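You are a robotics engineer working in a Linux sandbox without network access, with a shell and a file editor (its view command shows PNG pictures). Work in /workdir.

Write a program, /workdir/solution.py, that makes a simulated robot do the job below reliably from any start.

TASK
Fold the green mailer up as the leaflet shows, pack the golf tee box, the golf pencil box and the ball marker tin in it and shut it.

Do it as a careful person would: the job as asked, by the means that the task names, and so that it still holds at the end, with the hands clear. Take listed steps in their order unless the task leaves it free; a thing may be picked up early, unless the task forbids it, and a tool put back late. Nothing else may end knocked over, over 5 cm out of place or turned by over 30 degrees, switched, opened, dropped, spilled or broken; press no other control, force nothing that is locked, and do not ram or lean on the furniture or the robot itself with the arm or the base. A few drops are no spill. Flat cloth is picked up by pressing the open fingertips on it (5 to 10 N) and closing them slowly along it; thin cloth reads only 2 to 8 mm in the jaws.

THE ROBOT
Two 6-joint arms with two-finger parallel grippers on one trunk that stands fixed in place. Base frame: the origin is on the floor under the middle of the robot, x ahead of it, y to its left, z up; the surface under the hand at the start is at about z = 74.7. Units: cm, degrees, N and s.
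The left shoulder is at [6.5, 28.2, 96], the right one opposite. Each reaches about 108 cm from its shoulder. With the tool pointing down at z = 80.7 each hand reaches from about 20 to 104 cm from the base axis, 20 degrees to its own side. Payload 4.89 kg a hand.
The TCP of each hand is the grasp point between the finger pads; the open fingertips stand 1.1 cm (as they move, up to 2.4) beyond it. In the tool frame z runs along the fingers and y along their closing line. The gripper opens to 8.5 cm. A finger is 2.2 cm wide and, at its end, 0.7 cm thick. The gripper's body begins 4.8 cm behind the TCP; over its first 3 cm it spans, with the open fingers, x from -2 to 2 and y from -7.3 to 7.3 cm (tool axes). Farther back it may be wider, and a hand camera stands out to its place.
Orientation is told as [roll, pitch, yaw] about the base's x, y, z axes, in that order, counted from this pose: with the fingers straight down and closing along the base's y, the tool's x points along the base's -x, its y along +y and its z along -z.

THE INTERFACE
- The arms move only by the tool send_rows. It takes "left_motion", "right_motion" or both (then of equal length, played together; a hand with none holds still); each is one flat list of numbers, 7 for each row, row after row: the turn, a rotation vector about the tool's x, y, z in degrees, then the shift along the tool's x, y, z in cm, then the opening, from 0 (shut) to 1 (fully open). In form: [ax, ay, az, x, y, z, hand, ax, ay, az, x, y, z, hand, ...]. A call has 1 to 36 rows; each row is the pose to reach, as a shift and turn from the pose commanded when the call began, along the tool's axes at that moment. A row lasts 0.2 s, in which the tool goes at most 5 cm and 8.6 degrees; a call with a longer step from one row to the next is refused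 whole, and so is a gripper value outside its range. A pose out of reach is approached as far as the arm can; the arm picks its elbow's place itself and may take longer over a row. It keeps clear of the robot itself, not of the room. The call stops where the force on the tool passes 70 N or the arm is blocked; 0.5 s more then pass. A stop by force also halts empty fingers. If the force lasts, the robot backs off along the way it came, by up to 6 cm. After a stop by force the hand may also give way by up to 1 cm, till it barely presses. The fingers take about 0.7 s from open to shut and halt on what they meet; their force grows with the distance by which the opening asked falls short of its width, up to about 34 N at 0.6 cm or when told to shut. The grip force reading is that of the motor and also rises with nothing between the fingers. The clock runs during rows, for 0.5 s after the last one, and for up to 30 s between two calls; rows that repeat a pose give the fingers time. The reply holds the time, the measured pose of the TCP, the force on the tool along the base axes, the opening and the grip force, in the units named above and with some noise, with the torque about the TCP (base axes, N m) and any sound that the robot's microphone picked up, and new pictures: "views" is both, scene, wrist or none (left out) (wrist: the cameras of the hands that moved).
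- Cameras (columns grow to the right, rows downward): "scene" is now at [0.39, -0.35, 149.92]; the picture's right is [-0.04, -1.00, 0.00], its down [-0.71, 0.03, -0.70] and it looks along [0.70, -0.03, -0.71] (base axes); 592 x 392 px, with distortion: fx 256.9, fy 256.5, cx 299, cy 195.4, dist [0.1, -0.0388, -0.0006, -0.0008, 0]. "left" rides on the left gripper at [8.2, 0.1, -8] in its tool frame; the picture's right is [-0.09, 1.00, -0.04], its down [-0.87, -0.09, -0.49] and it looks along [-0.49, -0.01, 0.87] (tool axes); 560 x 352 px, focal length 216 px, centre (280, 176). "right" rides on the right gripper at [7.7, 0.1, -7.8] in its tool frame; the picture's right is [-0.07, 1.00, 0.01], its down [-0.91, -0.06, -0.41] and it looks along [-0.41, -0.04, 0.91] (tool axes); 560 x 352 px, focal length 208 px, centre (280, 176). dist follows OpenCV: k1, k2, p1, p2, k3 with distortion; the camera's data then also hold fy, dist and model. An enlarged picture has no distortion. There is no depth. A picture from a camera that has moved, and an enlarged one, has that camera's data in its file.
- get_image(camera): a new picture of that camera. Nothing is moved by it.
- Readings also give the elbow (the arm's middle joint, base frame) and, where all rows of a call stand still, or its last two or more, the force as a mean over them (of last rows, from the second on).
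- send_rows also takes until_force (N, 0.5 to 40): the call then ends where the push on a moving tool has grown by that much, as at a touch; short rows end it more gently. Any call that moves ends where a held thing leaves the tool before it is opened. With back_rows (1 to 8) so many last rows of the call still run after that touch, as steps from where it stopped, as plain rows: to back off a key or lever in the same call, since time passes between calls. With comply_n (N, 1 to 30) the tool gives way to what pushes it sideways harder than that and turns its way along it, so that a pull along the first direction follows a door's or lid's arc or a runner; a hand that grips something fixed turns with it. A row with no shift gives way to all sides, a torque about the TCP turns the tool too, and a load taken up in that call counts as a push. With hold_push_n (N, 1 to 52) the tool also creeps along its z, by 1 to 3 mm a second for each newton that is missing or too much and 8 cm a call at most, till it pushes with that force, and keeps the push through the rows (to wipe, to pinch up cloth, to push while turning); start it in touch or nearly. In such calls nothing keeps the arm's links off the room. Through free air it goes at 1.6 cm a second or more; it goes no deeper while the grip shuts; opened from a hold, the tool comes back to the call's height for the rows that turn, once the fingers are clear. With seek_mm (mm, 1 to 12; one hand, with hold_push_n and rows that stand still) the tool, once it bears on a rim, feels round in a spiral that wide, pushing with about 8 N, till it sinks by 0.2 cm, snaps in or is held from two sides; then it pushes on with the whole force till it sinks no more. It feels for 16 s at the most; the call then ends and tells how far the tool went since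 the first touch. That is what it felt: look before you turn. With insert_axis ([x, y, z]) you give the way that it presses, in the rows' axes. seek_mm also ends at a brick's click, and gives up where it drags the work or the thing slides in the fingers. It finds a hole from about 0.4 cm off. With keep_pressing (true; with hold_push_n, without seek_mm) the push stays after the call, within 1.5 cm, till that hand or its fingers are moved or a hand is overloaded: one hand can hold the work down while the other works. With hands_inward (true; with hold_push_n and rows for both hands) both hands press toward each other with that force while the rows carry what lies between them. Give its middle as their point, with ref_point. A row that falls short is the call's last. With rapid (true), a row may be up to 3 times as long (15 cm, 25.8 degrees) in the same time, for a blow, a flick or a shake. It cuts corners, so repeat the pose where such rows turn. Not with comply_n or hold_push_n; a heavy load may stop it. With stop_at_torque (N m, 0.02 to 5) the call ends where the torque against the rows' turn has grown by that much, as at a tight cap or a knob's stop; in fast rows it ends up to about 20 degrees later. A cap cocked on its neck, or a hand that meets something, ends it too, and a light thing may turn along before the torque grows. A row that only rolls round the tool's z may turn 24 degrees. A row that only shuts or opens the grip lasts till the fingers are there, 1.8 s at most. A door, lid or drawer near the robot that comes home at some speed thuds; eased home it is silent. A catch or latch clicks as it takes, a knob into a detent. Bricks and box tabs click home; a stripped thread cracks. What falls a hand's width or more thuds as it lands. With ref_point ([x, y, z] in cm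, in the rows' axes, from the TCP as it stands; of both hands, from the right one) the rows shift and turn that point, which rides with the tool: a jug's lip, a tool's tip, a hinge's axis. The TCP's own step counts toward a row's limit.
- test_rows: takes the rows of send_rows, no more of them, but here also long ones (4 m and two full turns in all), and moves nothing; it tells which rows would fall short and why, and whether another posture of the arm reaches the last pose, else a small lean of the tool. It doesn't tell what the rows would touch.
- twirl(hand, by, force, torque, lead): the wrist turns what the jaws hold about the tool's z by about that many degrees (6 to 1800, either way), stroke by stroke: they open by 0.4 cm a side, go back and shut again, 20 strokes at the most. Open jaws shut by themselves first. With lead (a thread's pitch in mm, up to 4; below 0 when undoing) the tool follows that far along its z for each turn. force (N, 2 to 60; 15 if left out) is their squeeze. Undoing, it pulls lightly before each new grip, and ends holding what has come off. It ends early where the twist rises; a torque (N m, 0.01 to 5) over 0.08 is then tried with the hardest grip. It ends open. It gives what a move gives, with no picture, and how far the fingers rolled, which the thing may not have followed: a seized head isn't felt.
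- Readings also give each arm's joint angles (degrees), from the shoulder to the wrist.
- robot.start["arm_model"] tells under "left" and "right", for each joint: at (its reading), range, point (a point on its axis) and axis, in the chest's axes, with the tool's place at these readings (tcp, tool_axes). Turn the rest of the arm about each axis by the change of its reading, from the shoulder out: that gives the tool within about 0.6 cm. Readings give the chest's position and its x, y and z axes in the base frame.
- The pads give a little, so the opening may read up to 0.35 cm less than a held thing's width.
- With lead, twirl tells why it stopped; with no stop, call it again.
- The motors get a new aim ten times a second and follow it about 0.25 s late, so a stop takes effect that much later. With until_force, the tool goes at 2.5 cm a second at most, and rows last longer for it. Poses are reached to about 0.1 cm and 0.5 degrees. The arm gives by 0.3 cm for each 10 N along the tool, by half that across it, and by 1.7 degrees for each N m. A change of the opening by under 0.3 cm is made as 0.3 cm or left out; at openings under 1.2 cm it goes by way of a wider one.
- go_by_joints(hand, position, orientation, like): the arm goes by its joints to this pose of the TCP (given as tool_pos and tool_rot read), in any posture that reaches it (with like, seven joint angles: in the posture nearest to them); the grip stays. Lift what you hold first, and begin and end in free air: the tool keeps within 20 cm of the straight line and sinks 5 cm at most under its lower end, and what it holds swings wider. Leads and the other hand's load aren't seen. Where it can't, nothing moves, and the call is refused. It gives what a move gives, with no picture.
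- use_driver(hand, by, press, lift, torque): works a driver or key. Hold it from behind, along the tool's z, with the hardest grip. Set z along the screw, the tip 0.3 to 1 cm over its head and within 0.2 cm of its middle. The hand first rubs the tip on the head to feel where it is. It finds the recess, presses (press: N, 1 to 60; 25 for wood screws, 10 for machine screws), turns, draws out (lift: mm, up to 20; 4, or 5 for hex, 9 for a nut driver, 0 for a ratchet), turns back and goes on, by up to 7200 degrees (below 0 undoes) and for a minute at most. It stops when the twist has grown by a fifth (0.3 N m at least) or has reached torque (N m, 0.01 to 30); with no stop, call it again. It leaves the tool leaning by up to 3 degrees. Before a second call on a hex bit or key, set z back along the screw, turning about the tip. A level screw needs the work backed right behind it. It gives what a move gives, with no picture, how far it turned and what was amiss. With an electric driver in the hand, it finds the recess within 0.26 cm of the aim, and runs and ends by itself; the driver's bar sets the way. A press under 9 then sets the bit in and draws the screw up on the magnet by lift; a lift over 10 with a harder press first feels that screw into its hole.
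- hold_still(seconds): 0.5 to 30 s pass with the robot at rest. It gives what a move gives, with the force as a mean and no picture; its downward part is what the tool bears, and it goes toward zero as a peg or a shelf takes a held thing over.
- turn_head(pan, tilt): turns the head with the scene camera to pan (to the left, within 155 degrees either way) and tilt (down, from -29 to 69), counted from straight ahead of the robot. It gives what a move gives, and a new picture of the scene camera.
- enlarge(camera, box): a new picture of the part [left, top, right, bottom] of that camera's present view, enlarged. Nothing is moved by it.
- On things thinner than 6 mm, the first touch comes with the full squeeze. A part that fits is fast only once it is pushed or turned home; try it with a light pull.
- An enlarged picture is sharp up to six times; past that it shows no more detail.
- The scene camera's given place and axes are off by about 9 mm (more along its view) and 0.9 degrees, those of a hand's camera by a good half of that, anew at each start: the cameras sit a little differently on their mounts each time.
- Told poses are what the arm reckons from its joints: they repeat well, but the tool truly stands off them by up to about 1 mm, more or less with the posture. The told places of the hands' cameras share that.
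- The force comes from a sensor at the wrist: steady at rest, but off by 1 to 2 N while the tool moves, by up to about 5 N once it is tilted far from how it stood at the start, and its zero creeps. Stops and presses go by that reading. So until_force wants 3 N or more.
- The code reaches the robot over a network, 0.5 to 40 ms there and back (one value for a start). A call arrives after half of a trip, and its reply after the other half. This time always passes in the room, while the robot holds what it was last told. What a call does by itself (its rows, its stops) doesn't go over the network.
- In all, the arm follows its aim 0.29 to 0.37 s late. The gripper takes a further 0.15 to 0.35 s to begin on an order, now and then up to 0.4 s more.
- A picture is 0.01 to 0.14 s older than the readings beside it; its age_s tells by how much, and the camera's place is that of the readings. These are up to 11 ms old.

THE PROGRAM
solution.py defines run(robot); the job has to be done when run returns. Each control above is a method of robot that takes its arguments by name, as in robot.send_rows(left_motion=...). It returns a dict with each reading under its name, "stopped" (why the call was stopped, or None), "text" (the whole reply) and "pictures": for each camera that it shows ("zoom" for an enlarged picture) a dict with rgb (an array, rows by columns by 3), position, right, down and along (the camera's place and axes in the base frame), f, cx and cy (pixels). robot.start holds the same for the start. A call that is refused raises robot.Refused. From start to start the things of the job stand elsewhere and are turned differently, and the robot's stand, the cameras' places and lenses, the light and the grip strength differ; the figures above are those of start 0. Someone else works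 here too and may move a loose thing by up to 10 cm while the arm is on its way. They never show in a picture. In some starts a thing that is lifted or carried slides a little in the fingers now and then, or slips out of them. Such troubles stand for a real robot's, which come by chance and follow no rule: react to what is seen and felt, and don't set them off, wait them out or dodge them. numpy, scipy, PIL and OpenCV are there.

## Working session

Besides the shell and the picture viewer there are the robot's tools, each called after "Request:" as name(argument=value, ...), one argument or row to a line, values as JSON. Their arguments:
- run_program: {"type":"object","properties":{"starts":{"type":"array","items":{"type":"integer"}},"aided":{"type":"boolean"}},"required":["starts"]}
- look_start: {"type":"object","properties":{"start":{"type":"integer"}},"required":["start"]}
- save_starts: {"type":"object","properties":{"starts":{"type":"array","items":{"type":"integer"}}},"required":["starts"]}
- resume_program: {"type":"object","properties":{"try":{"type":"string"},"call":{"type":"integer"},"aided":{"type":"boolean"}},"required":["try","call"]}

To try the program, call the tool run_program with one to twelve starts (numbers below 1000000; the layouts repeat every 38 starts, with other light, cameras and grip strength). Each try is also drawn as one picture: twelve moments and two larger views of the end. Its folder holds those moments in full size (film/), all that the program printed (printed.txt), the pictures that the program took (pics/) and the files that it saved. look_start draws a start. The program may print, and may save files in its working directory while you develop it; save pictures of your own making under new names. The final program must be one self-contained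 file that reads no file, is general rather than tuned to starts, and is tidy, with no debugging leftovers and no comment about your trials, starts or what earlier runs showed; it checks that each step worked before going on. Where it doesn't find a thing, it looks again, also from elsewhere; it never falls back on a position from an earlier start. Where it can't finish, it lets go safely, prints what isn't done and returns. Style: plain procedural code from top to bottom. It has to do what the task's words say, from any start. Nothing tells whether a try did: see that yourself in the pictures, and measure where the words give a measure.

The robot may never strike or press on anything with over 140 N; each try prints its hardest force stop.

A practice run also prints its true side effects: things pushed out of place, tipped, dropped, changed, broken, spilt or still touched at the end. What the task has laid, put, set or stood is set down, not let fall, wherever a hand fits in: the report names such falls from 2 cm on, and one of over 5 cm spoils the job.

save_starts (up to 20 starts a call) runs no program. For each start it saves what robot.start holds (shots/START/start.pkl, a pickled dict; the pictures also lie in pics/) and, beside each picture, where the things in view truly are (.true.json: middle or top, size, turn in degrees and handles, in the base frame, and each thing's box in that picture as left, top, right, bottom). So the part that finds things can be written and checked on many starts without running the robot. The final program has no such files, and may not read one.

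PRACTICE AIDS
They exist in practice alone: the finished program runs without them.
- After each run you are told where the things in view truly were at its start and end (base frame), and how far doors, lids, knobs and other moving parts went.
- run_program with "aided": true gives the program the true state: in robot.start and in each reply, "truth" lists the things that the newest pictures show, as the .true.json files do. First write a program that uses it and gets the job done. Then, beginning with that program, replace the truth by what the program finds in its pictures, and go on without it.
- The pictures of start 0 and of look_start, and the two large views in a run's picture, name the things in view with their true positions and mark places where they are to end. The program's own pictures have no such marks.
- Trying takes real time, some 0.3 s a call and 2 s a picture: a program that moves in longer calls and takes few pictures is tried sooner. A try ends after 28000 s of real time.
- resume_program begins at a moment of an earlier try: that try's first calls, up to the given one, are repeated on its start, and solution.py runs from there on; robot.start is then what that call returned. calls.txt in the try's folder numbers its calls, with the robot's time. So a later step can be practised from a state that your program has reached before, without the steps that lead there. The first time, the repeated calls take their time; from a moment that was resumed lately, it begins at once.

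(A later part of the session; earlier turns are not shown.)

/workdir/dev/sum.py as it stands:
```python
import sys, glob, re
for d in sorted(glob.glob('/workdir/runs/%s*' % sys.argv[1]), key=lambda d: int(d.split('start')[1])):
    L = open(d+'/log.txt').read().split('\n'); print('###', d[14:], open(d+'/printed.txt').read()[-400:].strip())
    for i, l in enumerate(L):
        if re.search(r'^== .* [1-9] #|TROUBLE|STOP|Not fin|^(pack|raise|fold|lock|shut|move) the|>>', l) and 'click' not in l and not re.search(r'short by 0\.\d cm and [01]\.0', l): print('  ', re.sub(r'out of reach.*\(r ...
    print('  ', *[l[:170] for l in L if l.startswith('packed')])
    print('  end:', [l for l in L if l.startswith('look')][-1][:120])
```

Request:
run_program(
  starts=[3,4,5,9,10,13,15,17,19,8],
  aided=true,
)

```text
start 3: the program ran to its end; ended at 896 s after 379 calls; force stops 0; side effects: none; picture: runs/035_start3/film.png
truly, at the start (base frame, cm): green mailer middle [68.5, 24.7, 75.0], turned -97.0 degrees; golf tee box middle [79.7, -7.0, 76.1], turned -139.0 degrees; green mailer inside top [68.9, 24.6, 75.1], turned -97.0 degrees; golf pencil box middle [76.2, -15.9, 76.0], turned 129.0 degrees; ball marker tin middle [72.1, -23.9, 76.1], turned 177.0 degrees; green mailer left front ear middle [60.7, 36.7, 75.0], turned to -0.0 degrees (shut 90.0, open 0.0); green mailer front wall middle [59.3, 25.7, 75.0], turned to 0.0 degrees (shut 90.0, open 0.0); green mailer left outer wall middle [70.0, 37.1, 75.0], turned to -0.0 degrees (shut 90.0, open 0.0); green mailer right front ear middle [58.2, 14.8, 75.0], turned to -0.0 degrees (shut 90.0, open 0.0); green mailer left wall top middle [70.4, 41.0, 75.0], turned to 0.0 degrees (shut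 90.0, open 0.0); gift tray middle [76.1, -14.0, 75.3], turned 154.0 degrees; green mailer left inner wall middle [70.9, 44.9, 75.0], turned to 0.0 degrees (shut 90.0, open 0.0); green mailer right inner wall middle [66.2, 4.4, 75.0], turned to 0.0 degrees (shut 90.0, open 0.0); green mailer right outer wall middle [67.1, 12.2, 75.0], turned to -0.0 degrees (shut 90.0, open 0.0); green mailer left back ear middle [78.9, 34.5, 75.0], turned to 0.0 degrees (shut 90.0, open 0.0); green mailer back wall middle [77.8, 23.6, 75.0], turned to -0.0 degrees (shut 90.0, open 0.0)
truly, at the end (base frame, cm): green mailer middle [63.8, 22.0, 75.0], turned -89.0 degrees; golf tee box middle [64.2, 27.1, 76.0], turned 180.0 degrees; green mailer inside top [64.2, 22.0, 75.1], turned -89.0 degrees; green mailer right wall top middle [64.0, 13.5, 82.3], turned to 84.7 degrees (shut 90.0, open 0.0); green mailer left wall top middle [63.6, 30.5, 82.2], turned to 93.7 degrees (shut 90.0, open 0.0); green mailer left lid wing middle [63.8, 29.8, 79.3], turned to 89.2 degrees (shut 90.0, open 0.0); green mailer right lid wing middle [64.2, 14.3, 79.3], turned to 89.5 degrees (shut 90.0, open 0.0); green mailer left outer wall middle [63.6, 30.9, 78.6], turned to 89.6 degrees (shut 90.0, open 0.0); green mailer right outer wall middle [64.0, 13.2, 78.6], turned to 89.6 degrees (shut 90.0, open 0.0); green mailer right inner wall middle [64.0, 13.9, 78.7], turned to 94.7 degrees (shut 90.0, open 0.0); green mailer left inner wall middle [63.6, 30.1, 78.6], turned to 85.7 degrees (shut 90.0, open 0.0); green mailer left front ear middle [60.4, 30.4, 78.5], turned to 89.5 degrees (shut 90.0, open 0.0); green mailer right front ear middle [60.8, 13.4, 78.5], turned to 89.5 degrees (shut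 90.0, open 0.0); green mailer left back ear middle [66.7, 30.6, 78.4], turned to 89.5 degrees (shut 90.0, open 0.0); green mailer lid middle [63.8, 22.0, 82.0], turned to 91.4 degrees (shut 90.0, open 0.0); gift tray middle [76.2, -13.8, 75.3], turned 154.0 degrees
truly, parts that move: green mailer left front ear turns from 90 (shut) to 0 (open) degrees: -0 at the start, -13.6 to 150.7 on the way, 89.5 at the end; green mailer front wall turns from 90 (shut) to 0 (open) degrees: 0 at the start, 0 to 141.7 on the way, 89.3 at the end; green mailer left outer wall turns from 90 (shut) to 0 (open) degrees: -0 at the start, -0 to 90.3 on the way, 89.6 at the end; green mailer right front ear turns from 90 (shut) to 0 (open) degrees: -0 at the start, -13.6 to 147.9 on the way, 89.5 at the end; green mailer left wall top turns from 90 (shut) to 0 (open) degrees: 0 at the start, 0 to 98.7 on the way, 93.7 at the end; green mailer left inner wall turns from 90 (shut) to 0 (open) degrees: 0 at the start, 0 to 109.5 on the way, 85.7 at the end; green mailer right inner wall turns from 90 (shut) to 0 (open) degrees: 0 at the start, 0 to 112.4 on the way, 94.7 at the end; green mailer right outer wall turns from 90 (shut) to 0 (open) degrees: -0 at the start, -0 to 90.3 on the way, 89.6 at the end

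start 4: the program ran to its end; ended at 864 s after 370 calls; force stops 1, the hardest at 70 N; side effects: none; picture: runs/035_start4/film.png
truly, at the start (base frame, cm): green mailer middle [68.3, 25.2, 75.4], turned -108.0 degrees; golf tee box middle [79.4, -24.4, 76.5], turned 180.0 degrees; green mailer inside top [68.7, 25.0, 75.5], turned -108.0 degrees; golf pencil box middle [79.3, -16.7, 76.4], turned 152.0 degrees; ball marker tin middle [76.5, -9.2, 76.5], turned 99.0 degrees; green mailer front wall middle [59.5, 28.0, 75.4], turned to -0.0 degrees (shut 90.0, open 0.0); green mailer right front ear middle [56.2, 17.4, 75.4], turned to -0.0 degrees (shut 90.0, open 0.0); green mailer right outer wall middle [64.5, 13.2, 75.4], turned to -0.0 degrees (shut 90.0, open 0.0); green mailer left front ear middle [62.9, 38.4, 75.4], turned to -0.0 degrees (shut 90.0, open 0.0); gift tray middle [77.8, -16.8, 75.7], turned -4.0 degrees; green mailer right wall top middle [63.3, 9.4, 75.4], turned to 0.0 degrees (shut 90.0, open 0.0); green mailer right inner wall middle [62.1, 5.7, 75.4], turned to 0.0 degrees (shut 90.0, open 0.0); green mailer left outer wall middle [72.1, 37.1, 75.4], turned to -0.0 degrees (shut 90.0, open 0.0); green mailer back wall middle [77.2, 22.3, 75.4], turned to -0.0 degrees (shut 90.0, open 0.0); green mailer right back ear middle [73.7, 11.9, 75.4], turned to -0.0 degrees (shut 90.0, open 0.0); green mailer left wall top middle [73.3, 40.9, 75.4], turned to 0.0 degrees (shut 90.0, open 0.0)
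truly, at the end (base frame, cm): green mailer middle [68.3, 15.8, 75.4], turned -86.0 degrees; green mailer inside top [68.7, 15.8, 75.5], turned -86.0 degrees; green mailer right wall top middle [68.9, 7.3, 82.7], turned to 88.8 degrees (shut 90.0, open 0.0); green mailer left wall top middle [67.7, 24.3, 82.7], turned to 89.9 degrees (shut 90.0, open 0.0); green mailer right lid wing middle [69.0, 8.1, 79.7], turned to 90.9 degrees (shut 90.0, open 0.0); green mailer right outer wall middle [68.9, 6.9, 79.1], turned to 89.6 degrees (shut 90.0, open 0.0); green mailer left lid wing middle [68.0, 23.5, 79.7], turned to 89.2 degrees (shut 90.0, open 0.0); green mailer left outer wall middle [67.7, 24.6, 79.1], turned to 89.6 degrees (shut 90.0, open 0.0); green mailer right inner wall middle [68.9, 7.6, 79.1], turned to 90.6 degrees (shut 90.0, open 0.0); green mailer left inner wall middle [67.7, 23.9, 79.1], turned to 89.6 degrees (shut 90.0, open 0.0); green mailer right front ear middle [65.7, 7.1, 78.9], turned to 89.5 degrees (shut 90.0, open 0.0); green mailer right back ear middle [72.0, 7.5, 78.8], turned to 89.5 degrees (shut 90.0, open 0.0); green mailer left front ear middle [64.6, 24.0, 78.9], turned to 89.5 degrees (shut 90.0, open 0.0); green mailer left back ear middle [70.8, 24.5, 78.8], turned to 89.5 degrees (shut 90.0, open 0.0); green mailer lid middle [68.3, 15.8, 82.4], turned to 91.4 degrees (shut 90.0, open 0.0); gift tray middle [77.7, -17.0, 75.8], turned -4.0 degrees
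truly, parts that move: green mailer front wall turns from 90 (shut) to 0 (open) degrees: -0 at the start, -0 to 140.3 on the way, 89.3 at the end; green mailer right front ear turns from 90 (shut) to 0 (open) degrees: -0 at the start, -10.7 to 151.8 on the way, 89.5 at the end; green mailer right outer wall turns from 90 (shut) to 0 (open) degrees: -0 at the start, -0.1 to 90.3 on the way, 89.6 at the end; green mailer left front ear turns from 90 (shut) to 0 (open) degrees: -0 at the start, -10.7 to 148.7 on the way, 89.5 at the end; green mailer right wall top turns from 90 (shut) to 0 (open) degrees: 0 at the start, 0 to 93.7 on the way, 88.8 at the end; green mailer right inner wall turns from 90 (shut) to 0 (open) degrees: 0 at the start, 0 to 110.7 on the way, 90.6 at the end; green mailer left outer wall turns from 90 (shut) to 0 (open) degrees: -0 at the start, -0.8 to 90.3 on the way, 89.6 at the end; green mailer back wall turns from 90 (shut) to 0 (open) degrees: -0 at the start, -0.8 to 151.2 on the way, 91 at the end

start 5: the program ran to its end; ended at 835 s after 359 calls; force stops 0; side effects: none; picture: runs/035_start5/film.png
truly, at the start (base frame, cm): green mailer middle [37.5, 24.6, 75.3], turned -101.0 degrees; golf tee box middle [42.1, -5.9, 76.5], turned -168.0 degrees; green mailer inside top [37.9, 24.5, 75.4], turned -101.0 degrees; golf pencil box middle [46.1, -12.0, 76.3], turned -3.0 degrees; ball marker tin middle [47.6, -19.4, 76.3], turned -160.0 degrees; gift tray middle [45.0, -12.9, 75.6], turned -166.0 degrees; green mailer left lid wing middle [57.6, 31.2, 75.3], turned to 0.0 degrees (shut 90.0, open 0.0); green mailer lid middle [55.6, 21.0, 75.3], turned to -0.0 degrees (shut 90.0, open 0.0); green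 mailer left back ear middle [48.7, 33.6, 75.3], turned to 0.0 degrees (shut 90.0, open 0.0); green mailer back wall middle [46.7, 22.8, 75.3], turned to -0.0 degrees (shut 90.0, open 0.0); green mailer tuck flap middle [64.2, 19.3, 75.3], turned to -0.0 degrees (shut 90.0, open 0.0); green mailer right lid wing middle [53.5, 10.8, 75.3], turned to 0.0 degrees (shut 90.0, open 0.0); green mailer left outer wall middle [40.0, 36.9, 75.3], turned to -0.0 degrees (shut 90.0, open 0.0); green mailer right back ear middle [44.4, 12.0, 75.3], turned to 0.0 degrees (shut 90.0, open 0.0); green mailer left wall top middle [40.8, 40.8, 75.3], turned to 0.0 degrees (shut 90.0, open 0.0); green mailer left inner wall middle [41.6, 44.6, 75.3], turned to 0.0 degrees (shut 90.0, open 0.0)
truly, at the end (base frame, cm): green mailer middle [64.4, 13.1, 75.3], turned -87.0 degrees; golf tee box middle [64.8, 17.7, 76.4], turned -177.0 degrees; green mailer right wall top middle [64.8, 4.6, 82.6], turned to 85.5 degrees (shut 90.0, open 0.0); green mailer left wall top middle [64.0, 21.6, 82.6], turned to 91.9 degrees (shut 90.0, open 0.0); green mailer right lid wing middle [65.0, 5.4, 79.6], turned to 89.5 degrees (shut 90.0, open 0.0); green mailer left lid wing middle [64.3, 20.8, 79.6], turned to 89.2 degrees (shut 90.0, open 0.0); green mailer right outer wall middle [64.9, 4.3, 78.9], turned to 89.6 degrees (shut 90.0, open 0.0); green mailer left outer wall middle [64.0, 21.9, 78.9], turned to 89.6 degrees (shut 90.0, open 0.0); green mailer right inner wall middle [64.8, 5.0, 79.0], turned to 93.9 degrees (shut 90.0, open 0.0); green mailer left inner wall middle [64.1, 21.2, 78.9], turned to 87.5 degrees (shut 90.0, open 0.0); green mailer right front ear middle [61.7, 4.5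, 78.8], turned to 89.5 degrees (shut 90.0, open 0.0); green mailer right back ear middle [67.9, 4.7, 78.7], turned to 89.5 degrees (shut 90.0, open 0.0); green mailer left back ear middle [67.1, 21.8, 78.7], turned to 89.5 degrees (shut 90.0, open 0.0); green mailer left front ear middle [60.9, 21.5, 78.8], turned to 89.5 degrees (shut 90.0, open 0.0); green mailer lid middle [64.5, 13.1, 82.3], turned to 91.3 degrees (shut 90.0, open 0.0); green mailer back wall middle [70.0, 13.4, 78.9], turned to 91.0 degrees (shut 90.0, open 0.0)
truly, parts that move: green mailer left lid wing turns from 90 (shut) to 0 (open) degrees: 0 at the start, 0 to 150.5 on the way, 89.2 at the end; green mailer lid turns from 90 (shut) to 0 (open) degrees: -0 at the start, -5.6 to 91.4 on the way, 91.3 at the end; green mailer left back ear turns from 90 (shut) to 0 (open) degrees: 0 at the start, -43.4 to 143.4 on the way, 89.5 at the end; green mailer back wall turns from 90 (shut) to 0 (open) degrees: -0 at the start, -0 to 151.9 on the way, 91 at the end; green mailer tuck flap turns from 90 (shut) to 0 (open) degrees: -0 at the start, -11.2 to 123 on the way, 88.3 at the end; green mailer right lid wing turns from 90 (shut) to 0 (open) degrees: 0 at the start, 0 to 151 on the way, 89.5 at the end; green mailer left outer wall turns from 90 (shut) to 0 (open) degrees: -0 at the start, -0 to 90.3 on the way, 89.6 at the end; green mailer right back ear turns from 90 (shut) to 0 (open) degrees: 0 at the start, -43.4 to 145.9 on the way, 89.5 at the end

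start 9: the program ran to its end; ended at 566 s after 230 calls; force stops 0; side effects: none; picture: runs/035_start9/film.png
truly, at the start (base frame, cm): green mailer middle [38.0, 20.6, 74.5], turned -105.0 degrees; golf tee box middle [53.9, -13.8, 75.6], turned -68.0 degrees; green mailer inside top [38.4, 20.5, 74.6], turned -105.0 degrees; golf pencil box middle [44.9, -14.6, 75.5], turned -138.0 degrees; ball marker tin middle [34.6, -20.0, 75.5], turned -8.0 degrees; gift tray middle [43.7, -16.1, 74.8], turned 105.0 degrees; green mailer left back ear middle [49.7, 28.8, 74.5], turned to 0.0 degrees (shut 90.0, open 0.0); green mailer back wall middle [47.0, 18.1, 74.5], turned to -0.0 degrees (shut 90.0, open 0.0); green mailer left lid wing middle [58.5, 25.8, 74.5], turned to 0.0 degrees (shut 90.0, open 0.0); green mailer lid middle [55.8, 15.7, 74.5], turned to -0.0 degrees (shut 90.0, open 0.0); green mailer left outer wall middle [41.3, 32.6, 74.5], turned to -0.0 degrees (shut 90.0, open 0.0); green mailer left wall top middle [42.3, 36.5, 74.5], turned to 0.0 degrees (shut 90.0, open 0.0); green mailer left inner wall middle [43.4, 40.2, 74.5], turned to 0.0 degrees (shut 90.0, open 0.0); green mailer right lid wing middle [53.0, 5.7, 74.5], turned to 0.0 degrees (shut 90.0, open 0.0); green mailer tuck flap middle [64.2, 13.4, 74.5], turned to -0.0 degrees (shut 90.0, open 0.0); green mailer right back ear middle [43.9, 7.5, 74.5], turned to 0.0 degrees (shut 90.0, open 0.0)
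truly, at the end (base frame, cm): green mailer middle [54.0, 21.8, 74.5], turned -93.0 degrees; golf tee box middle [53.9, -13.8, 75.6], turned -68.0 degrees; green mailer inside top [54.4, 21.8, 74.6], turned -93.0 degrees; golf pencil box middle [44.9, -14.6, 75.5], turned -138.0 degrees; ball marker tin middle [34.6, -20.0, 75.5], turned -8.0 degrees; green mailer left lid wing middle [62.1, 31.8, 87.1], turned to 0.0 degrees (shut 90.0, open 0.0); green mailer right lid wing middle [60.8, 11.0, 87.1], turned to 0.5 degrees (shut 90.0, open 0.0); green mailer right inner wall middle [53.1, 6.7, 80.0], turned to 62.9 degrees (shut 90.0, open 0.0); green mailer tuck flap middle [62.7, 21.3, 95.8], turned to 0.7 degrees (shut 90.0, open 0.0); green mailer right back ear middle [57.3, 12.0, 78.3], turned to 64.3 degrees (shut 90.0, open 0.0); green mailer left inner wall middle [55.3, 42.2, 74.7], turned to 1.1 degrees (shut 90.0, open 0.0); green mailer left back ear middle [58.2, 30.4, 78.3], turned to 83.4 degrees (shut 90.0, open 0.0); green mailer lid middle [61.5, 21.4, 87.1], turned to -0.3 degrees (shut 90.0, open 0.0); green mailer left front ear middle [51.0, 30.7, 78.2], turned to 86.7 degrees (shut 90.0, open 0.0); green mailer right front ear middle [50.0, 13.4, 78.2], turned to 85.7 degrees (shut 90.0, open 0.0); green mailer left wall top middle [55.0, 38.3, 74.5], turned to 1.0 degrees (shut 90.0, open 0.0)
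truly, parts that move: green mailer left back ear turns from 90 (shut) to 0 (open) degrees: 0 at the start, -41.6 to 145.1 on the way, 83.4 at the end; green mailer back wall turns from 90 (shut) to 0 (open) degrees: -0 at the start, -0.5 to 151.4 on the way, 82 at the end; green mailer left lid wing turns from 90 (shut) to 0 (open) degrees: 0 at the start, 0 to 0.1 on the way, 0 at the end; green mailer lid turns from 90 (shut) to 0 (open) degrees: -0 at the start, -3.9 to 10.5 on the way, -0.3 at the end; green mailer left outer wall turns from 90 (shut) to 0 (open) degrees: -0 at the start, -0 to 5.7 on the way, 0.2 at the end; green mailer left wall top turns from 90 (shut) to 0 (open) degrees: 0 at the start, 0 to 2.4 on the way, 1 at the end; green mailer left inner wall turns from 90 (shut) to 0 (open) degrees: 0 at the start, 0 to 1.2 on the way, 1.1 at the end; green mailer right lid wing turns from 90 (shut) to 0 (open) degrees: 0 at the start, 0 to 1.4 on the way, 0.5 at the end

start 10: the program ran to its end; ended at 867 s after 372 calls; force stops 0; side effects: none; picture: runs/035_start10/film.png
truly, at the start (base frame, cm): green mailer middle [41.3, 24.4, 75.2], turned -98.0 degrees; golf tee box middle [56.5, -13.4, 76.3], turned -178.0 degrees; green mailer inside top [41.7, 24.3, 75.3], turned -98.0 degrees; golf pencil box middle [56.9, -5.6, 76.2], turned -41.0 degrees; ball marker tin middle [56.8, 2.9, 76.2], turned 1.0 degrees; gift tray middle [56.9, -5.6, 75.5], turned -13.0 degrees; green mailer right lid wing middle [58.0, 11.4, 75.2], turned to 0.0 degrees (shut 90.0, open 0.0); green mailer right back ear middle [48.8, 12.2, 75.2], turned to 0.0 degrees (shut 90.0, open 0.0); green mailer right inner wall middle [38.4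, 4.2, 75.2], turned to 0.0 degrees (shut 90.0, open 0.0); green mailer left back ear middle [52.0, 34.0, 75.2], turned to 0.0 degrees (shut 90.0, open 0.0); green mailer left lid wing middle [61.0, 32.1, 75.2], turned to 0.0 degrees (shut 90.0, open 0.0); green mailer left inner wall middle [44.2, 44.6, 75.2], turned to 0.0 degrees (shut 90.0, open 0.0); green mailer left wall top middle [43.7, 40.7, 75.2], turned to 0.0 degrees (shut 90.0, open 0.0); green mailer right wall top middle [39.0, 8.1, 75.2], turned to 0.0 degrees (shut 90.0, open 0.0); green mailer left outer wall middle [43.1, 36.8, 75.2], turned to -0.0 degrees (shut 90.0, open 0.0); green mailer right outer wall middle [39.5, 12.0, 75.2], turned to -0.0 degrees (shut 90.0, open 0.0)
truly, at the end (base frame, cm): green mailer middle [60.3, 27.0, 75.2], turned -90.0 degrees; green mailer inside top [60.7, 27.0, 75.3], turned -90.0 degrees; green mailer left wall top middle [60.3, 35.5, 82.5], turned to 93.7 degrees (shut 90.0, open 0.0); green mailer right wall top middle [60.4, 18.5, 82.5], turned to 81.5 degrees (shut 90.0, open 0.0); green mailer left lid wing middle [60.5, 34.7, 79.5], turned to 89.2 degrees (shut 90.0, open 0.0); green mailer left outer wall middle [60.3, 35.8, 78.9], turned to 89.6 degrees (shut 90.0, open 0.0); green mailer right lid wing middle [60.5, 19.3, 79.5], turned to 89.2 degrees (shut 90.0, open 0.0); green mailer right outer wall middle [60.4, 18.1, 78.9], turned to 89.7 degrees (shut 90.0, open 0.0); green mailer right inner wall middle [60.4, 18.8, 79.0], turned to 97.8 degrees (shut 90.0, open 0.0); green mailer left inner wall middle [60.3, 35.1, 78.8], turned to 85.7 degrees (shut 90.0, open 0.0); green mailer left front ear middle [57.1, 35.5, 78.7], turned to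 89.5 degrees (shut 90.0, open 0.0); green mailer left back ear middle [63.4, 35.5, 78.6], turned to 89.5 degrees (shut 90.0, open 0.0); green mailer right front ear middle [57.2, 18.5, 78.7], turned to 89.5 degrees (shut 90.0, open 0.0); gift tray middle [57.0, -5.7, 75.5], turned -13.0 degrees; green mailer lid middle [60.4, 27.0, 82.2], turned to 91.4 degrees (shut 90.0, open 0.0); green mailer back wall middle [65.9, 27.0, 78.8], turned to 91.0 degrees (shut 90.0, open 0.0)
truly, parts that move: green mailer right lid wing turns from 90 (shut) to 0 (open) degrees: 0 at the start, 0 to 151.4 on the way, 89.2 at the end; green mailer right back ear turns from 90 (shut) to 0 (open) degrees: 0 at the start, -44.1 to 142.8 on the way, 90 at the end; green mailer right inner wall turns from 90 (shut) to 0 (open) degrees: 0 at the start, 0 to 110.8 on the way, 97.8 at the end; green mailer left back ear turns from 90 (shut) to 0 (open) degrees: 0 at the start, -44.1 to 145.8 on the way, 89.5 at the end; green mailer left lid wing turns from 90 (shut) to 0 (open) degrees: 0 at the start, 0 to 150.3 on the way, 89.2 at the end; green mailer left inner wall turns from 90 (shut) to 0 (open) degrees: 0 at the start, 0 to 110.4 on the way, 85.7 at the end; green mailer left wall top turns from 90 (shut) to 0 (open) degrees: 0 at the start, 0 to 98.1 on the way, 93.7 at the end; green mailer right wall top turns from 90 (shut) to 0 (open) degrees: 0 at the start, -0.1 to 92.6 on the way, 81.5 at the end

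start 13: the program ran to its end; ended at 874 s after 396 calls; force stops 0; side effects: none; picture: runs/035_start13/film.png
truly, at the start (base frame, cm): green mailer middle [54.8, 29.8, 75.5], turned -137.0 degrees; golf tee box middle [38.6, -12.4, 76.6], turned 61.0 degrees; green mailer inside top [55.1, 29.5, 75.7], turned -137.0 degrees; golf pencil box middle [45.5, -15.5, 76.5], turned 79.0 degrees; ball marker tin middle [56.2, -18.7, 76.6], turned -153.0 degrees; gift tray middle [47.2, -17.2, 75.9], turned -110.0 degrees; green mailer right outer wall middle [45.7, 21.3, 75.5], turned to -0.0 degrees (shut 90.0, open 0.0); green mailer right back ear middle [53.0, 15.6, 75.5], turned to 0.0 degrees (shut 90.0, open 0.0); green mailer right wall top middle [42.8, 18.5, 75.5], turned to 0.0 degrees (shut 90.0, open 0.0); green mailer back wall middle [61.2, 23.0, 75.5], turned to -0.0 degrees (shut 90.0, open 0.0); green mailer right front ear middle [40.5, 29.0, 75.5], turned to -0.0 degrees (shut 90.0, open 0.0); green mailer front wall middle [48.5, 36.6, 75.5], turned to 0.0 degrees (shut 90.0, open 0.0); green mailer right inner wall middle [39.9, 15.9, 75.5], turned to 0.0 degrees (shut 90.0, open 0.0); green mailer right lid wing middle [59.7, 9.2, 75.5], turned to 0.0 degrees (shut 90.0, open 0.0); green mailer lid middle [67.4, 16.3, 75.5], turned to -0.0 degrees (shut 90.0, open 0.0); green mailer left outer wall middle [63.9, 38.3, 75.5], turned to -0.0 degrees (shut 90.0, open 0.0)
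truly, at the end (base frame, cm): green mailer middle [60.6, 11.8, 75.5], turned -90.0 degrees; green mailer inside top [61.0, 11.8, 75.7], turned -90.0 degrees; green mailer right wall top middle [60.6, 3.3, 82.8], turned to 88.2 degrees (shut 90.0, open 0.0); green mailer left wall top middle [60.6, 20.4, 82.8], turned to 90.8 degrees (shut 90.0, open 0.0); green mailer right outer wall middle [60.6, 3.0, 79.2], turned to 89.6 degrees (shut 90.0, open 0.0); green mailer right lid wing middle [60.8, 4.2, 79.9], turned to 90.5 degrees (shut 90.0, open 0.0); green mailer left lid wing middle [60.8, 19.6, 79.9], turned to 89.2 degrees (shut 90.0, open 0.0); green mailer left outer wall middle [60.6, 20.7, 79.2], turned to 89.6 degrees (shut 90.0, open 0.0); green mailer left inner wall middle [60.6, 20.0, 79.2], turned to 88.7 degrees (shut 90.0, open 0.0); green mailer right front ear middle [57.5, 3.3, 79.1], turned to 89.5 degrees (shut 90.0, open 0.0); green mailer right back ear middle [63.7, 3.3, 79.0], turned to 89.5 degrees (shut 90.0, open 0.0); green mailer left front ear middle [57.5, 20.4, 79.1], turned to 89.5 degrees (shut 90.0, open 0.0); green mailer left back ear middle [63.7, 20.3, 79.0], turned to 89.5 degrees (shut 90.0, open 0.0); green mailer lid middle [60.7, 11.8, 82.6], turned to 91.4 degrees (shut 90.0, open 0.0); gift tray middle [47.6, -17.3, 75.9], turned -110.0 degrees; green mailer back wall middle [66.2, 11.8, 79.2], turned to 91.0 degrees (shut 90.0, open 0.0)
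truly, parts that move: green mailer right outer wall turns from 90 (shut) to 0 (open) degrees: -0 at the start, -0 to 90.3 on the way, 89.6 at the end; green mailer right back ear turns from 90 (shut) to 0 (open) degrees: 0 at the start, -42.2 to 144.5 on the way, 89.5 at the end; green mailer right wall top turns from 90 (shut) to 0 (open) degrees: 0 at the start, -0.1 to 91.2 on the way, 88.2 at the end; green mailer back wall turns from 90 (shut) to 0 (open) degrees: -0 at the start, -0.2 to 151.6 on the way, 91 at the end; green mailer right front ear turns from 90 (shut) to 0 (open) degrees: -0 at the start, -11.2 to 150.6 on the way, 89.5 at the end; green mailer front wall turns from 90 (shut) to 0 (open) degrees: 0 at the start, 0 to 140.6 on the way, 89.3 at the end; green mailer right inner wall turns from 90 (shut) to 0 (open) degrees: 0 at the start, 0 to 110.8 on the way, 91.2 at the end; green mailer right lid wing turns from 90 (shut) to 0 (open) degrees: 0 at the start, 0 to 152.6 on the way, 90.5 at the end

start 15: the program ran to its end; ended at 835 s after 353 calls; force stops 0; side effects: none; picture: runs/035_start15/film.png
truly, at the start (base frame, cm): green mailer middle [82.2, 27.2, 74.6], turned -171.0 degrees; golf tee box middle [75.9, -16.6, 75.8], turned -86.0 degrees; green mailer inside top [82.2, 26.8, 74.7], turned -171.0 degrees; golf pencil box middle [67.8, -21.8, 75.7], turned 75.0 degrees; ball marker tin middle [59.4, -22.3, 75.7], turned -40.0 degrees; green mailer right front ear middle [69.9, 34.5, 74.6], turned to -0.0 degrees (shut 90.0, open 0.0); gift tray middle [68.9, -21.0, 75.0], turned 113.0 degrees; green mailer front wall middle [80.7, 36.4, 74.6], turned to 0.0 degrees (shut 90.0, open 0.0);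 green mailer right outer wall middle [69.8, 25.3, 74.6], turned to -0.0 degrees (shut 90.0, open 0.0); green mailer right wall top middle [65.9, 24.6, 74.6], turned to 0.0 degrees (shut 90.0, open 0.0); green mailer right inner wall middle [62.0, 24.0, 74.6], turned to 0.0 degrees (shut 90.0, open 0.0); green mailer left front ear middle [91.6, 38.0, 74.6], turned to -0.0 degrees (shut 90.0, open 0.0); green mailer right back ear middle [72.7, 16.4, 74.6], turned to 0.0 degrees (shut 90.0, open 0.0); green mailer back wall middle [83.6, 18.0, 74.6], turned to -0.0 degrees (shut 90.0, open 0.0); green mailer left outer wall middle [94.5, 29.1, 74.6], turned to -0.0 degrees (shut 90.0, open 0.0); green mailer left wall top middle [98.5, 29.8, 74.6], turned to 0.0 degrees (shut 90.0, open 0.0)
truly, at the end (base frame, cm): green mailer middle [64.1, 11.9, 74.6], turned -87.0 degrees; green mailer inside top [64.5, 11.9, 74.7], turned -87.0 degrees; green mailer right wall top middle [64.5, 3.4, 81.9], turned to 87.7 degrees (shut 90.0, open 0.0); green mailer left wall top middle [63.7, 20.4, 81.9], turned to 90.0 degrees (shut 90.0, open 0.0); green mailer right lid wing middle [64.6, 4.2, 78.9], turned to 89.2 degrees (shut 90.0, open 0.0); green mailer right outer wall middle [64.5, 3.0, 78.3], turned to 89.6 degrees (shut 90.0, open 0.0); green mailer left lid wing middle [63.9, 19.6, 78.9], turned to 89.2 degrees (shut 90.0, open 0.0); green mailer left outer wall middle [63.7, 20.7, 78.3], turned to 89.6 degrees (shut 90.0, open 0.0); green mailer right inner wall middle [64.4, 3.7, 78.3], turned to 91.7 degrees (shut 90.0, open 0.0); green mailer left inner wall middle [63.7, 20.0, 78.3], turned to 89.4 degrees (shut 90.0, open 0.0); green mailer right front ear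 middle [61.3, 3.2, 78.1], turned to 89.5 degrees (shut 90.0, open 0.0); green mailer left front ear middle [60.5, 20.2, 78.1], turned to 89.5 degrees (shut 90.0, open 0.0); green mailer left back ear middle [66.7, 20.5, 78.0], turned to 89.5 degrees (shut 90.0, open 0.0); gift tray middle [68.9, -21.0, 75.0], turned 113.0 degrees; green mailer lid middle [64.1, 11.9, 81.6], turned to 91.4 degrees (shut 90.0, open 0.0); green mailer back wall middle [69.7, 12.1, 78.2], turned to 91.0 degrees (shut 90.0, open 0.0)
truly, parts that move: green mailer right front ear turns from 90 (shut) to 0 (open) degrees: -0 at the start, -11.9 to 149.9 on the way, 89.5 at the end; green mailer front wall turns from 90 (shut) to 0 (open) degrees: 0 at the start, 0 to 140.8 on the way, 89.3 at the end; green mailer right outer wall turns from 90 (shut) to 0 (open) degrees: -0 at the start, -0 to 90.3 on the way, 89.6 at the end; green mailer right wall top turns from 90 (shut) to 0 (open) degrees: 0 at the start, 0 to 93.5 on the way, 87.7 at the end; green mailer right inner wall turns from 90 (shut) to 0 (open) degrees: 0 at the start, 0 to 110.4 on the way, 91.7 at the end; green mailer left front ear turns from 90 (shut) to 0 (open) degrees: -0 at the start, -11.9 to 148.6 on the way, 89.5 at the end; green mailer right back ear turns from 90 (shut) to 0 (open) degrees: 0 at the start, -43.8 to 145.3 on the way, 89.5 at the end; green mailer back wall turns from 90 (shut) to 0 (open) degrees: -0 at the start, -0 to 152 on the way, 91 at the end

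start 17: the program ran to its end; ended at 875 s after 365 calls; force stops 0; side effects: none; picture: runs/035_start17/film.png
truly, at the start (base frame, cm): green mailer middle [70.6, 16.7, 76.1], turned -150.0 degrees; golf tee box middle [60.1, -6.1, 77.3], turned -63.0 degrees; green mailer inside top [70.8, 16.4, 76.2], turned -150.0 degrees; golf pencil box middle [53.3, -9.9, 77.1], turned 88.0 degrees; ball marker tin middle [46.0, -12.6, 77.2], turned -78.0 degrees; green mailer right front ear middle [56.5, 19.3, 76.1], turned to -0.0 degrees (shut 90.0, open 0.0); green mailer right lid wing middle [70.6, -4.4, 76.1], turned to 0.0 degrees (shut 90.0, open 0.0); green mailer front wall middle [66.0, 24.8, 76.1], turned to 0.0 degrees (shut 90.0, open 0.0); green mailer tuck flap middle [84.0, -6.9, 76.1], turned to -0.0 degrees (shut 90.0, open 0.0); gift tray middle [51.7, -9.3, 76.5], turned 118.0 degrees; green mailer right outer wall middle [59.7, 10.6, 76.1], turned to -0.0 degrees (shut 90.0, open 0.0); green mailer left front ear middle [75.6, 30.2, 76.1], turned to -0.0 degrees (shut 90.0, open 0.0); green mailer lid middle [79.7, 0.7, 76.1], turned to -0.0 degrees (shut 90.0, open 0.0); green mailer right wall top middle [56.2, 8.6, 76.1], turned to 0.0 degrees (shut 90.0, open 0.0); green mailer right inner wall middle [52.8, 6.7, 76.1], turned to 0.0 degrees (shut 90.0, open 0.0); green mailer right back ear middle [65.5, 3.3, 76.1], turned to 0.0 degrees (shut 90.0, open 0.0)
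truly, at the end (base frame, cm): green mailer middle [69.4, 20.7, 76.1], turned -88.0 degrees; golf tee box middle [69.9, 25.7, 77.2], turned -178.0 degrees; green mailer inside top [69.8, 20.7, 76.2], turned -88.0 degrees; golf pencil box middle [69.9, 20.8, 77.0], turned 3.0 degrees; ball marker tin middle [72.4, 16.4, 77.1], turned -77.0 degrees; green mailer right wall top middle [69.8, 12.2, 83.4], turned to 89.8 degrees (shut 90.0, open 0.0); green mailer left wall top middle [69.1, 29.2, 83.4], turned to 89.6 degrees (shut 90.0, open 0.0); green mailer right outer wall middle [69.8, 11.8, 79.8], turned to 89.6 degrees (shut 90.0, open 0.0); green mailer right lid wing middle [69.9, 13.0, 80.5], turned to 90.7 degrees (shut 90.0, open 0.0); green mailer left lid wing middle [69.3, 28.4, 80.5], turned to 89.4 degrees (shut 90.0, open 0.0); green mailer left outer wall middle [69.1, 29.5, 79.8], turned to 89.6 degrees (shut 90.0, open 0.0); green mailer right inner wall middle [69.8, 12.5, 79.8], turned to 89.7 degrees (shut 90.0, open 0.0); green mailer left inner wall middle [69.1, 28.8, 79.8], turned to 89.9 degrees (shut 90.0, open 0.0); green mailer right front ear middle [66.6, 12.0, 79.6], turned to 89.5 degrees (shut 90.0, open 0.0); green mailer right back ear middle [72.8, 12.3, 79.6], turned to 89.5 degrees (shut 90.0, open 0.0); green mailer left back ear middle [72.1, 29.3, 79.6], turned to 89.5 degrees (shut 90.0, open 0.0)
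truly, parts that move: green mailer right front ear turns from 90 (shut) to 0 (open) degrees: -0 at the start, -11.1 to 149.8 on the way, 89.5 at the end; green mailer right lid wing turns from 90 (shut) to 0 (open) degrees: 0 at the start, 0 to 152.5 on the way, 90.7 at the end; green mailer front wall turns from 90 (shut) to 0 (open) degrees: 0 at the start, 0 to 140.5 on the way, 89.3 at the end; green mailer tuck flap turns from 90 (shut) to 0 (open) degrees: -0 at the start, -10.4 to 123.9 on the way, 88.3 at the end; green mailer right outer wall turns from 90 (shut) to 0 (open) degrees: -0 at the start, -0 to 90.3 on the way, 89.6 at the end; green mailer left front ear turns from 90 (shut) to 0 (open) degrees: -0 at the start, -11.1 to 147.7 on the way, 89.5 at the end; green mailer lid turns from 90 (shut) to 0 (open) degrees: -0 at the start, -5.4 to 91.4 on the way, 91.4 at the end; green mailer right wall top turns from 90 (shut) to 0 (open) degrees: 0 at the start, 0 to 91.5 on the way, 89.8 at the end

start 19: the program ran to its end; ended at 862 s after 356 calls; force stops 0; side effects: none; picture: runs/035_start19/film.png
truly, at the start (base frame, cm): green mailer middle [48.4, 21.2, 75.0], turned -79.0 degrees; golf tee box middle [37.2, -18.0, 76.1], turned 96.0 degrees; green mailer inside top [48.8, 21.3, 75.1], turned -79.0 degrees; golf pencil box middle [45.7, -16.9, 76.0], turned 79.0 degrees; ball marker tin middle [51.8, -15.5, 76.1], turned 168.0 degrees; green mailer back wall middle [57.6, 23.0, 75.0], turned to -0.0 degrees (shut 90.0, open 0.0); green mailer lid middle [66.5, 24.7, 75.0], turned to -0.0 degrees (shut 90.0, open 0.0); green mailer left back ear middle [55.3, 33.8, 75.0], turned to 0.0 degrees (shut 90.0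, open 0.0); green mailer left lid wing middle [64.5, 34.9, 75.0], turned to 0.0 degrees (shut 90.0, open 0.0); gift tray middle [44.7, -16.5, 75.3], turned -69.0 degrees; green mailer tuck flap middle [75.1, 26.4, 75.0], turned to -0.0 degrees (shut 90.0, open 0.0); green mailer left outer wall middle [46.1, 33.5, 75.0], turned to -0.0 degrees (shut 90.0, open 0.0); green mailer right lid wing middle [68.4, 14.5, 75.0], turned to 0.0 degrees (shut 90.0, open 0.0); green mailer right back ear middle [59.5, 12.1, 75.0], turned to 0.0 degrees (shut 90.0, open 0.0); green mailer left wall top middle [45.3, 37.4, 75.0], turned to 0.0 degrees (shut 90.0, open 0.0); green mailer left inner wall middle [44.6, 41.3, 75.0], turned to 0.0 degrees (shut 90.0, open 0.0)
truly, at the end (base frame, cm): green mailer middle [60.2, 13.9, 75.0], turned -90.0 degrees; green mailer inside top [60.6, 13.9, 75.1], turned -90.0 degrees; green mailer right wall top middle [60.3, 5.4, 82.3], turned to 88.6 degrees (shut 90.0, open 0.0); green mailer left wall top middle [60.2, 22.4, 82.3], turned to 92.7 degrees (shut 90.0, open 0.0); green mailer right lid wing middle [60.5, 6.2, 79.4], turned to 89.9 degrees (shut 90.0, open 0.0); green mailer right outer wall middle [60.3, 5.1, 78.7], turned to 89.6 degrees (shut 90.0, open 0.0); green mailer left lid wing middle [60.4, 21.6, 79.4], turned to 89.5 degrees (shut 90.0, open 0.0); green mailer left outer wall middle [60.2, 22.8, 78.7], turned to 89.6 degrees (shut 90.0, open 0.0); green mailer right inner wall middle [60.3, 5.8, 78.7], turned to 90.8 degrees (shut 90.0, open 0.0); green mailer left inner wall middle [60.2, 22.0, 78.7], turned to 86.7 degrees (shut 90.0, open 0.0); green mailer right front ear middle [57.1, 5.4, 78.5], turned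 to 89.5 degrees (shut 90.0, open 0.0); green mailer left back ear middle [63.2, 22.4, 78.5], turned to 89.5 degrees (shut 90.0, open 0.0); green mailer left front ear middle [57.0, 22.4, 78.5], turned to 89.5 degrees (shut 90.0, open 0.0); green mailer lid middle [60.2, 13.9, 82.1], turned to 91.4 degrees (shut 90.0, open 0.0); gift tray middle [44.7, -16.5, 75.3], turned -69.0 degrees; green mailer back wall middle [65.8, 13.9, 78.7], turned to 91.0 degrees (shut 90.0, open 0.0)
truly, parts that move: green mailer back wall turns from 90 (shut) to 0 (open) degrees: -0 at the start, -0 to 151.5 on the way, 91 at the end; green mailer lid turns from 90 (shut) to 0 (open) degrees: -0 at the start, -5 to 91.4 on the way, 91.4 at the end; green mailer left back ear turns from 90 (shut) to 0 (open) degrees: 0 at the start, -41.8 to 145.5 on the way, 89.5 at the end; green mailer left lid wing turns from 90 (shut) to 0 (open) degrees: 0 at the start, 0 to 150.6 on the way, 89.5 at the end; green mailer tuck flap turns from 90 (shut) to 0 (open) degrees: -0 at the start, -9.5 to 121.3 on the way, 88.3 at the end; green mailer left outer wall turns from 90 (shut) to 0 (open) degrees: -0 at the start, -0.7 to 90.3 on the way, 89.6 at the end; green mailer right lid wing turns from 90 (shut) to 0 (open) degrees: 0 at the start, 0 to 150.9 on the way, 89.9 at the end; green mailer right back ear turns from 90 (shut) to 0 (open) degrees: 0 at the start, -41.8 to 145.5 on the way, 89.6 at the end

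start 8: the program ran to its end; ended at 857 s after 364 calls; force stops 0; side effects: none; picture: runs/035_start8/film.png
truly, at the start (base frame, cm): green mailer middle [75.4, 25.1, 75.0], turned -49.0 degrees; golf tee box middle [92.3, -16.5, 76.1], turned -59.0 degrees; green mailer inside top [75.7, 25.4, 75.2], turned -49.0 degrees; golf pencil box middle [84.0, -20.3, 76.1], turned -33.0 degrees; ball marker tin middle [79.1, -27.2, 76.1], turned -70.0 degrees; green mailer left front ear middle [61.2, 27.5, 75.0], turned to -0.0 degrees (shut 90.0, open 0.0); green mailer front wall middle [68.3, 19.1, 75.0], turned to 0.0 degrees (shut 90.0, open 0.0); gift tray middle [85.3, -20.3, 75.3], turned 129.0 degrees; green mailer left wall top middle [64.6, 37.6, 75.0], turned to 0.0 degrees (shut 90.0, open 0.0); green mailer left outer wall middle [67.2, 34.6, 75.0], turned to -0.0 degrees (shut 90.0, open 0.0); green mailer left inner wall middle [62.1, 40.6, 75.0], turned to 0.0 degrees (shut 90.0, open 0.0); green mailer right front ear middle [75.6, 10.8, 75.0], turned to -0.0 degrees (shut 90.0, open 0.0); green mailer left back ear middle [75.1, 39.4, 75.0], turned to 0.0 degrees (shut 90.0, open 0.0)
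truly, at the end (base frame, cm): green mailer middle [62.3, 12.0, 75.0], turned -89.0 degrees; green mailer inside top [62.7, 12.0, 75.2], turned -89.0 degrees; ball marker tin middle [65.1, 7.3, 76.0], turned -75.0 degrees; green mailer left wall top middle [62.1, 20.5, 82.3], turned to 92.2 degrees (shut 90.0, open 0.0); green mailer right wall top middle [62.4, 3.5, 82.3], turned to 89.2 degrees (shut 90.0, open 0.0); green mailer left lid wing middle [62.3, 19.7, 79.4], turned to 90.1 degrees (shut 90.0, open 0.0); green mailer left outer wall middle [62.1, 20.8, 78.7], turned to 89.6 degrees (shut 90.0, open 0.0); green mailer right lid wing middle [62.6, 4.3, 79.4], turned to 89.2 degrees (shut 90.0, open 0.0); green mailer right outer wall middle [62.5, 3.1, 78.7], turned to 89.6 degrees (shut 90.0, open 0.0); green mailer left inner wall middle [62.1, 20.1, 78.7], turned to 87.2 degrees (shut 90.0, open 0.0); green mailer right inner wall middle [62.4, 3.9, 78.7], turned to 90.3 degrees (shut 90.0, open 0.0); green mailer left front ear middle [59.0, 20.4, 78.6], turned to 89.5 degrees (shut 90.0, open 0.0); green mailer left back ear middle [65.2, 20.6, 78.5], turned to 89.5 degrees (shut 90.0, open 0.0); green mailer right front ear middle [59.3, 3.4, 78.6], turned to 89.5 degrees (shut 90.0, open 0.0); green mailer lid middle [62.3, 12.0, 82.1], turned to 91.4 degrees (shut 90.0, open 0.0); green mailer back wall middle [67.9, 12.1, 78.7], turned to 91.0 degrees (shut 90.0, open 0.0)
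truly, parts that move: green mailer left front ear turns from 90 (shut) to 0 (open) degrees: -0 at the start, -11.2 to 148.2 on the way, 89.5 at the end; green mailer front wall turns from 90 (shut) to 0 (open) degrees: 0 at the start, 0 to 140.5 on the way, 89.3 at the end; green mailer left wall top turns from 90 (shut) to 0 (open) degrees: 0 at the start, 0 to 98.1 on the way, 92.2 at the end; green mailer left outer wall turns from 90 (shut) to 0 (open) degrees: -0 at the start, -0 to 90.1 on the way, 89.6 at the end; green mailer left inner wall turns from 90 (shut) to 0 (open) degrees: 0 at the start, 0 to 109.9 on the way, 87.2 at the end; green mailer right front ear turns from 90 (shut) to 0 (open) degrees: -0 at the start, -11.2 to 148.6 on the way, 89.5 at the end; green mailer left back ear turns from 90 (shut) to 0 (open) degrees: 0 at the start, -38.6 to 144 on the way, 89.5 at the end; green mailer right outer wall turns from 90 (shut) to 0 (open) degrees: -0 at the start, -0 to 90.3 on the way, 89.6 at the end
```

```bash
cd /workdir && python3 dev/sum.py 035 | cut -c1-175
```

```text
### 035_start3 
   == lock the right side 1 #154
   packed mar u 2.05..7.35 v 0.09..5.39 y0 z0.30 t0 | tee u -7.18..-2.78 v -3.58..4.72 y-2 z0.30 t0 | pen u -1.68..1.92 v -4.50..5.50 y0 z0.30 t0 |
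  end: look #379 t896 at 63.8,22.0,-88.6 ag 0.90 err -0.03,0.01,-0.4 z0.04 L=101 T=84 LWT=84/94 LIW=95/86 RWT=84/85
### 035_start4 
   STOP#57 stopped in row 3 (right hand): the force on the tool passed its limit at 70 N (the reading
   raise the back wall: a move was stopped in row 3 (right hand): the force on the tool passed its limit at 70 N (the readings are from after the stop); 
   TROUBLE #57 L3.24 F-2,0,0 R0.00 F-1,0,1 M-0.8,-0.3,-0 t0 FW=79 BW=6 L=3
   == raise the back wall 1 #65
   packed mar u 1.87..6.97 v 0.45..5.55 y0 z0.30 t0 | tee u -7.47..-2.67 v -3.89..5.01 y-1 z0.30 t0 | pen u -1.59..1.71 v -3.60..5.40 y0 z0.30 t0 |
  end: look #370 t864 at 68.3,15.9,-85.9 ag 0.88 err 0.14,0.02,-0.1 z0.03 L=99 LWT=84/90 LIW=95/90 RWT=84/89 RIW=95/91
### 035_start5 
   packed mar u 2.10..7.30 v 0.24..5.44 y0 z0.30 t0 | tee u -6.83..-2.33 v -3.49..4.81 y0 z0.30 t0 | pen u -1.47..1.93 v -3.91..5.49 y0 z0.30 t0 |
  end: look #359 t834 at 64.5,13.1,-87.4 ag 0.74 err -0.00,-0.07,0.4 z0.07 LWT=84/92 LIW=95/88
### 035_start8 
   packed mar u 2.20..7.20 v 0.20..5.20 y0 z0.30 t0 | tee u -7.25..-2.35 v -4.05..5.05 y-1 z0.30 t0 | pen u -1.30..2.10 v -4.00..5.40 y0 z0.30 t0 |
  end: look #364 t857 at 62.2,12.0,-88.7 ag 0.93 err -0.04,0.06,-0.3 z0.12 LWT=84/92 LIW=95/87 RWT=84/89 RIW=95/90
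### 035_start9 
   == lock the right side 1 #153
   == lock the right side 2 #178
   == lock the right side 3 #203
   Not finished: could not lock the right side
  
  end: look #228 t559 at 54.2,21.8,-93.8 ag 0.92 err 0.01,-0.16,0.8 z0.06 FW=84 BW=80 LBE=85/83 RBE=65/64 ROW=15 RWT=43/35 RIW=
### 035_start10 
   packed mar u 2.35..7.25 v 0.65..5.55 y0 z0.30 t0 | tee u -6.80..-2.20 v -3.80..4.80 y0 z0.30 t0 | pen u -1.10..2.10 v -3.70..5.10 y0 z0.30 t0 |
  end: look #372 t867 at 60.2,27.0,-89.8 ag 0.73 err -0.04,0.10,-0.2 z0.06 L=96 T=84 LWT=84/94 LIW=95/86 RWT=84/82 RIW=95/98
### 035_start13 
   pack the ball marker tin: the ball marker tin slipped out of the fingers
   TROUBLE #217 L0.00 F1,-2,1 R4.79 F0,-1,-0 M0.0,-0.1,0 t0
   == pack ball marker tin 1 #236
   packed mar u 2.10..7.10 v 0.10..5.10 y0 z0.30 t0 | tee u -7.50..-2.70 v -3.60..5.40 y-3 z0.30 t0 | pen u -1.75..1.75 v -4.25..5.45 y-1 z0.30 t0 |
  end: look #396 t874 at 60.6,11.9,-89.9 ag 0.79 err 0.08,-0.02,-0.1 z0.08 L=96 T=84 LWT=84/91 LIW=95/89 RWT=84/88
### 035_start15 
   packed mar u 1.75..7.05 v 0.20..5.50 y0 z0.30 t0 | tee u -7.23..-2.33 v -3.98..5.12 y1 z0.30 t0 | pen u -1.99..1.61 v -4.59..5.41 y0 z0.30 t0 |
  end: look #353 t835 at 64.1,12.0,-87.4 ag 0.84 err 0.08,0.03,0.4 z0.10 LWT=84/90 LIW=95/89
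### 035_start17 
   packed mar u 1.75..7.05 v 0.10..5.40 y0 z0.30 t0 | tee u -7.28..-2.48 v -3.78..5.12 y-1 z0.30 t0 | pen u -1.89..1.71 v -4.60..5.40 y0 z0.30 t0 |
  end: look #365 t875 at 69.5,20.8,-87.7 ag 0.84 err 0.13,-0.09,-0.3 z0.07 L=99 LWT=84/90 LIW=95/90 RWT=84/90 RIW=95/90
### 035_start19 
   packed mar u 2.25..7.15 v 0.55..5.45 y0 z0.40 t0 | tee u -7.35..-2.65 v -3.45..5.45 y-1 z0.30 t0 | pen u -1.50..1.90 v -3.90..5.50 y-1 z0.40 t0 |
  end: look #356 t862 at 60.1,14.0,-89.6 ag 0.75 err 0.10,0.09,-0.4 z0.02 L=96 LWT=84/93 LIW=95/87 RWT=84/89 RIW=95/91
```

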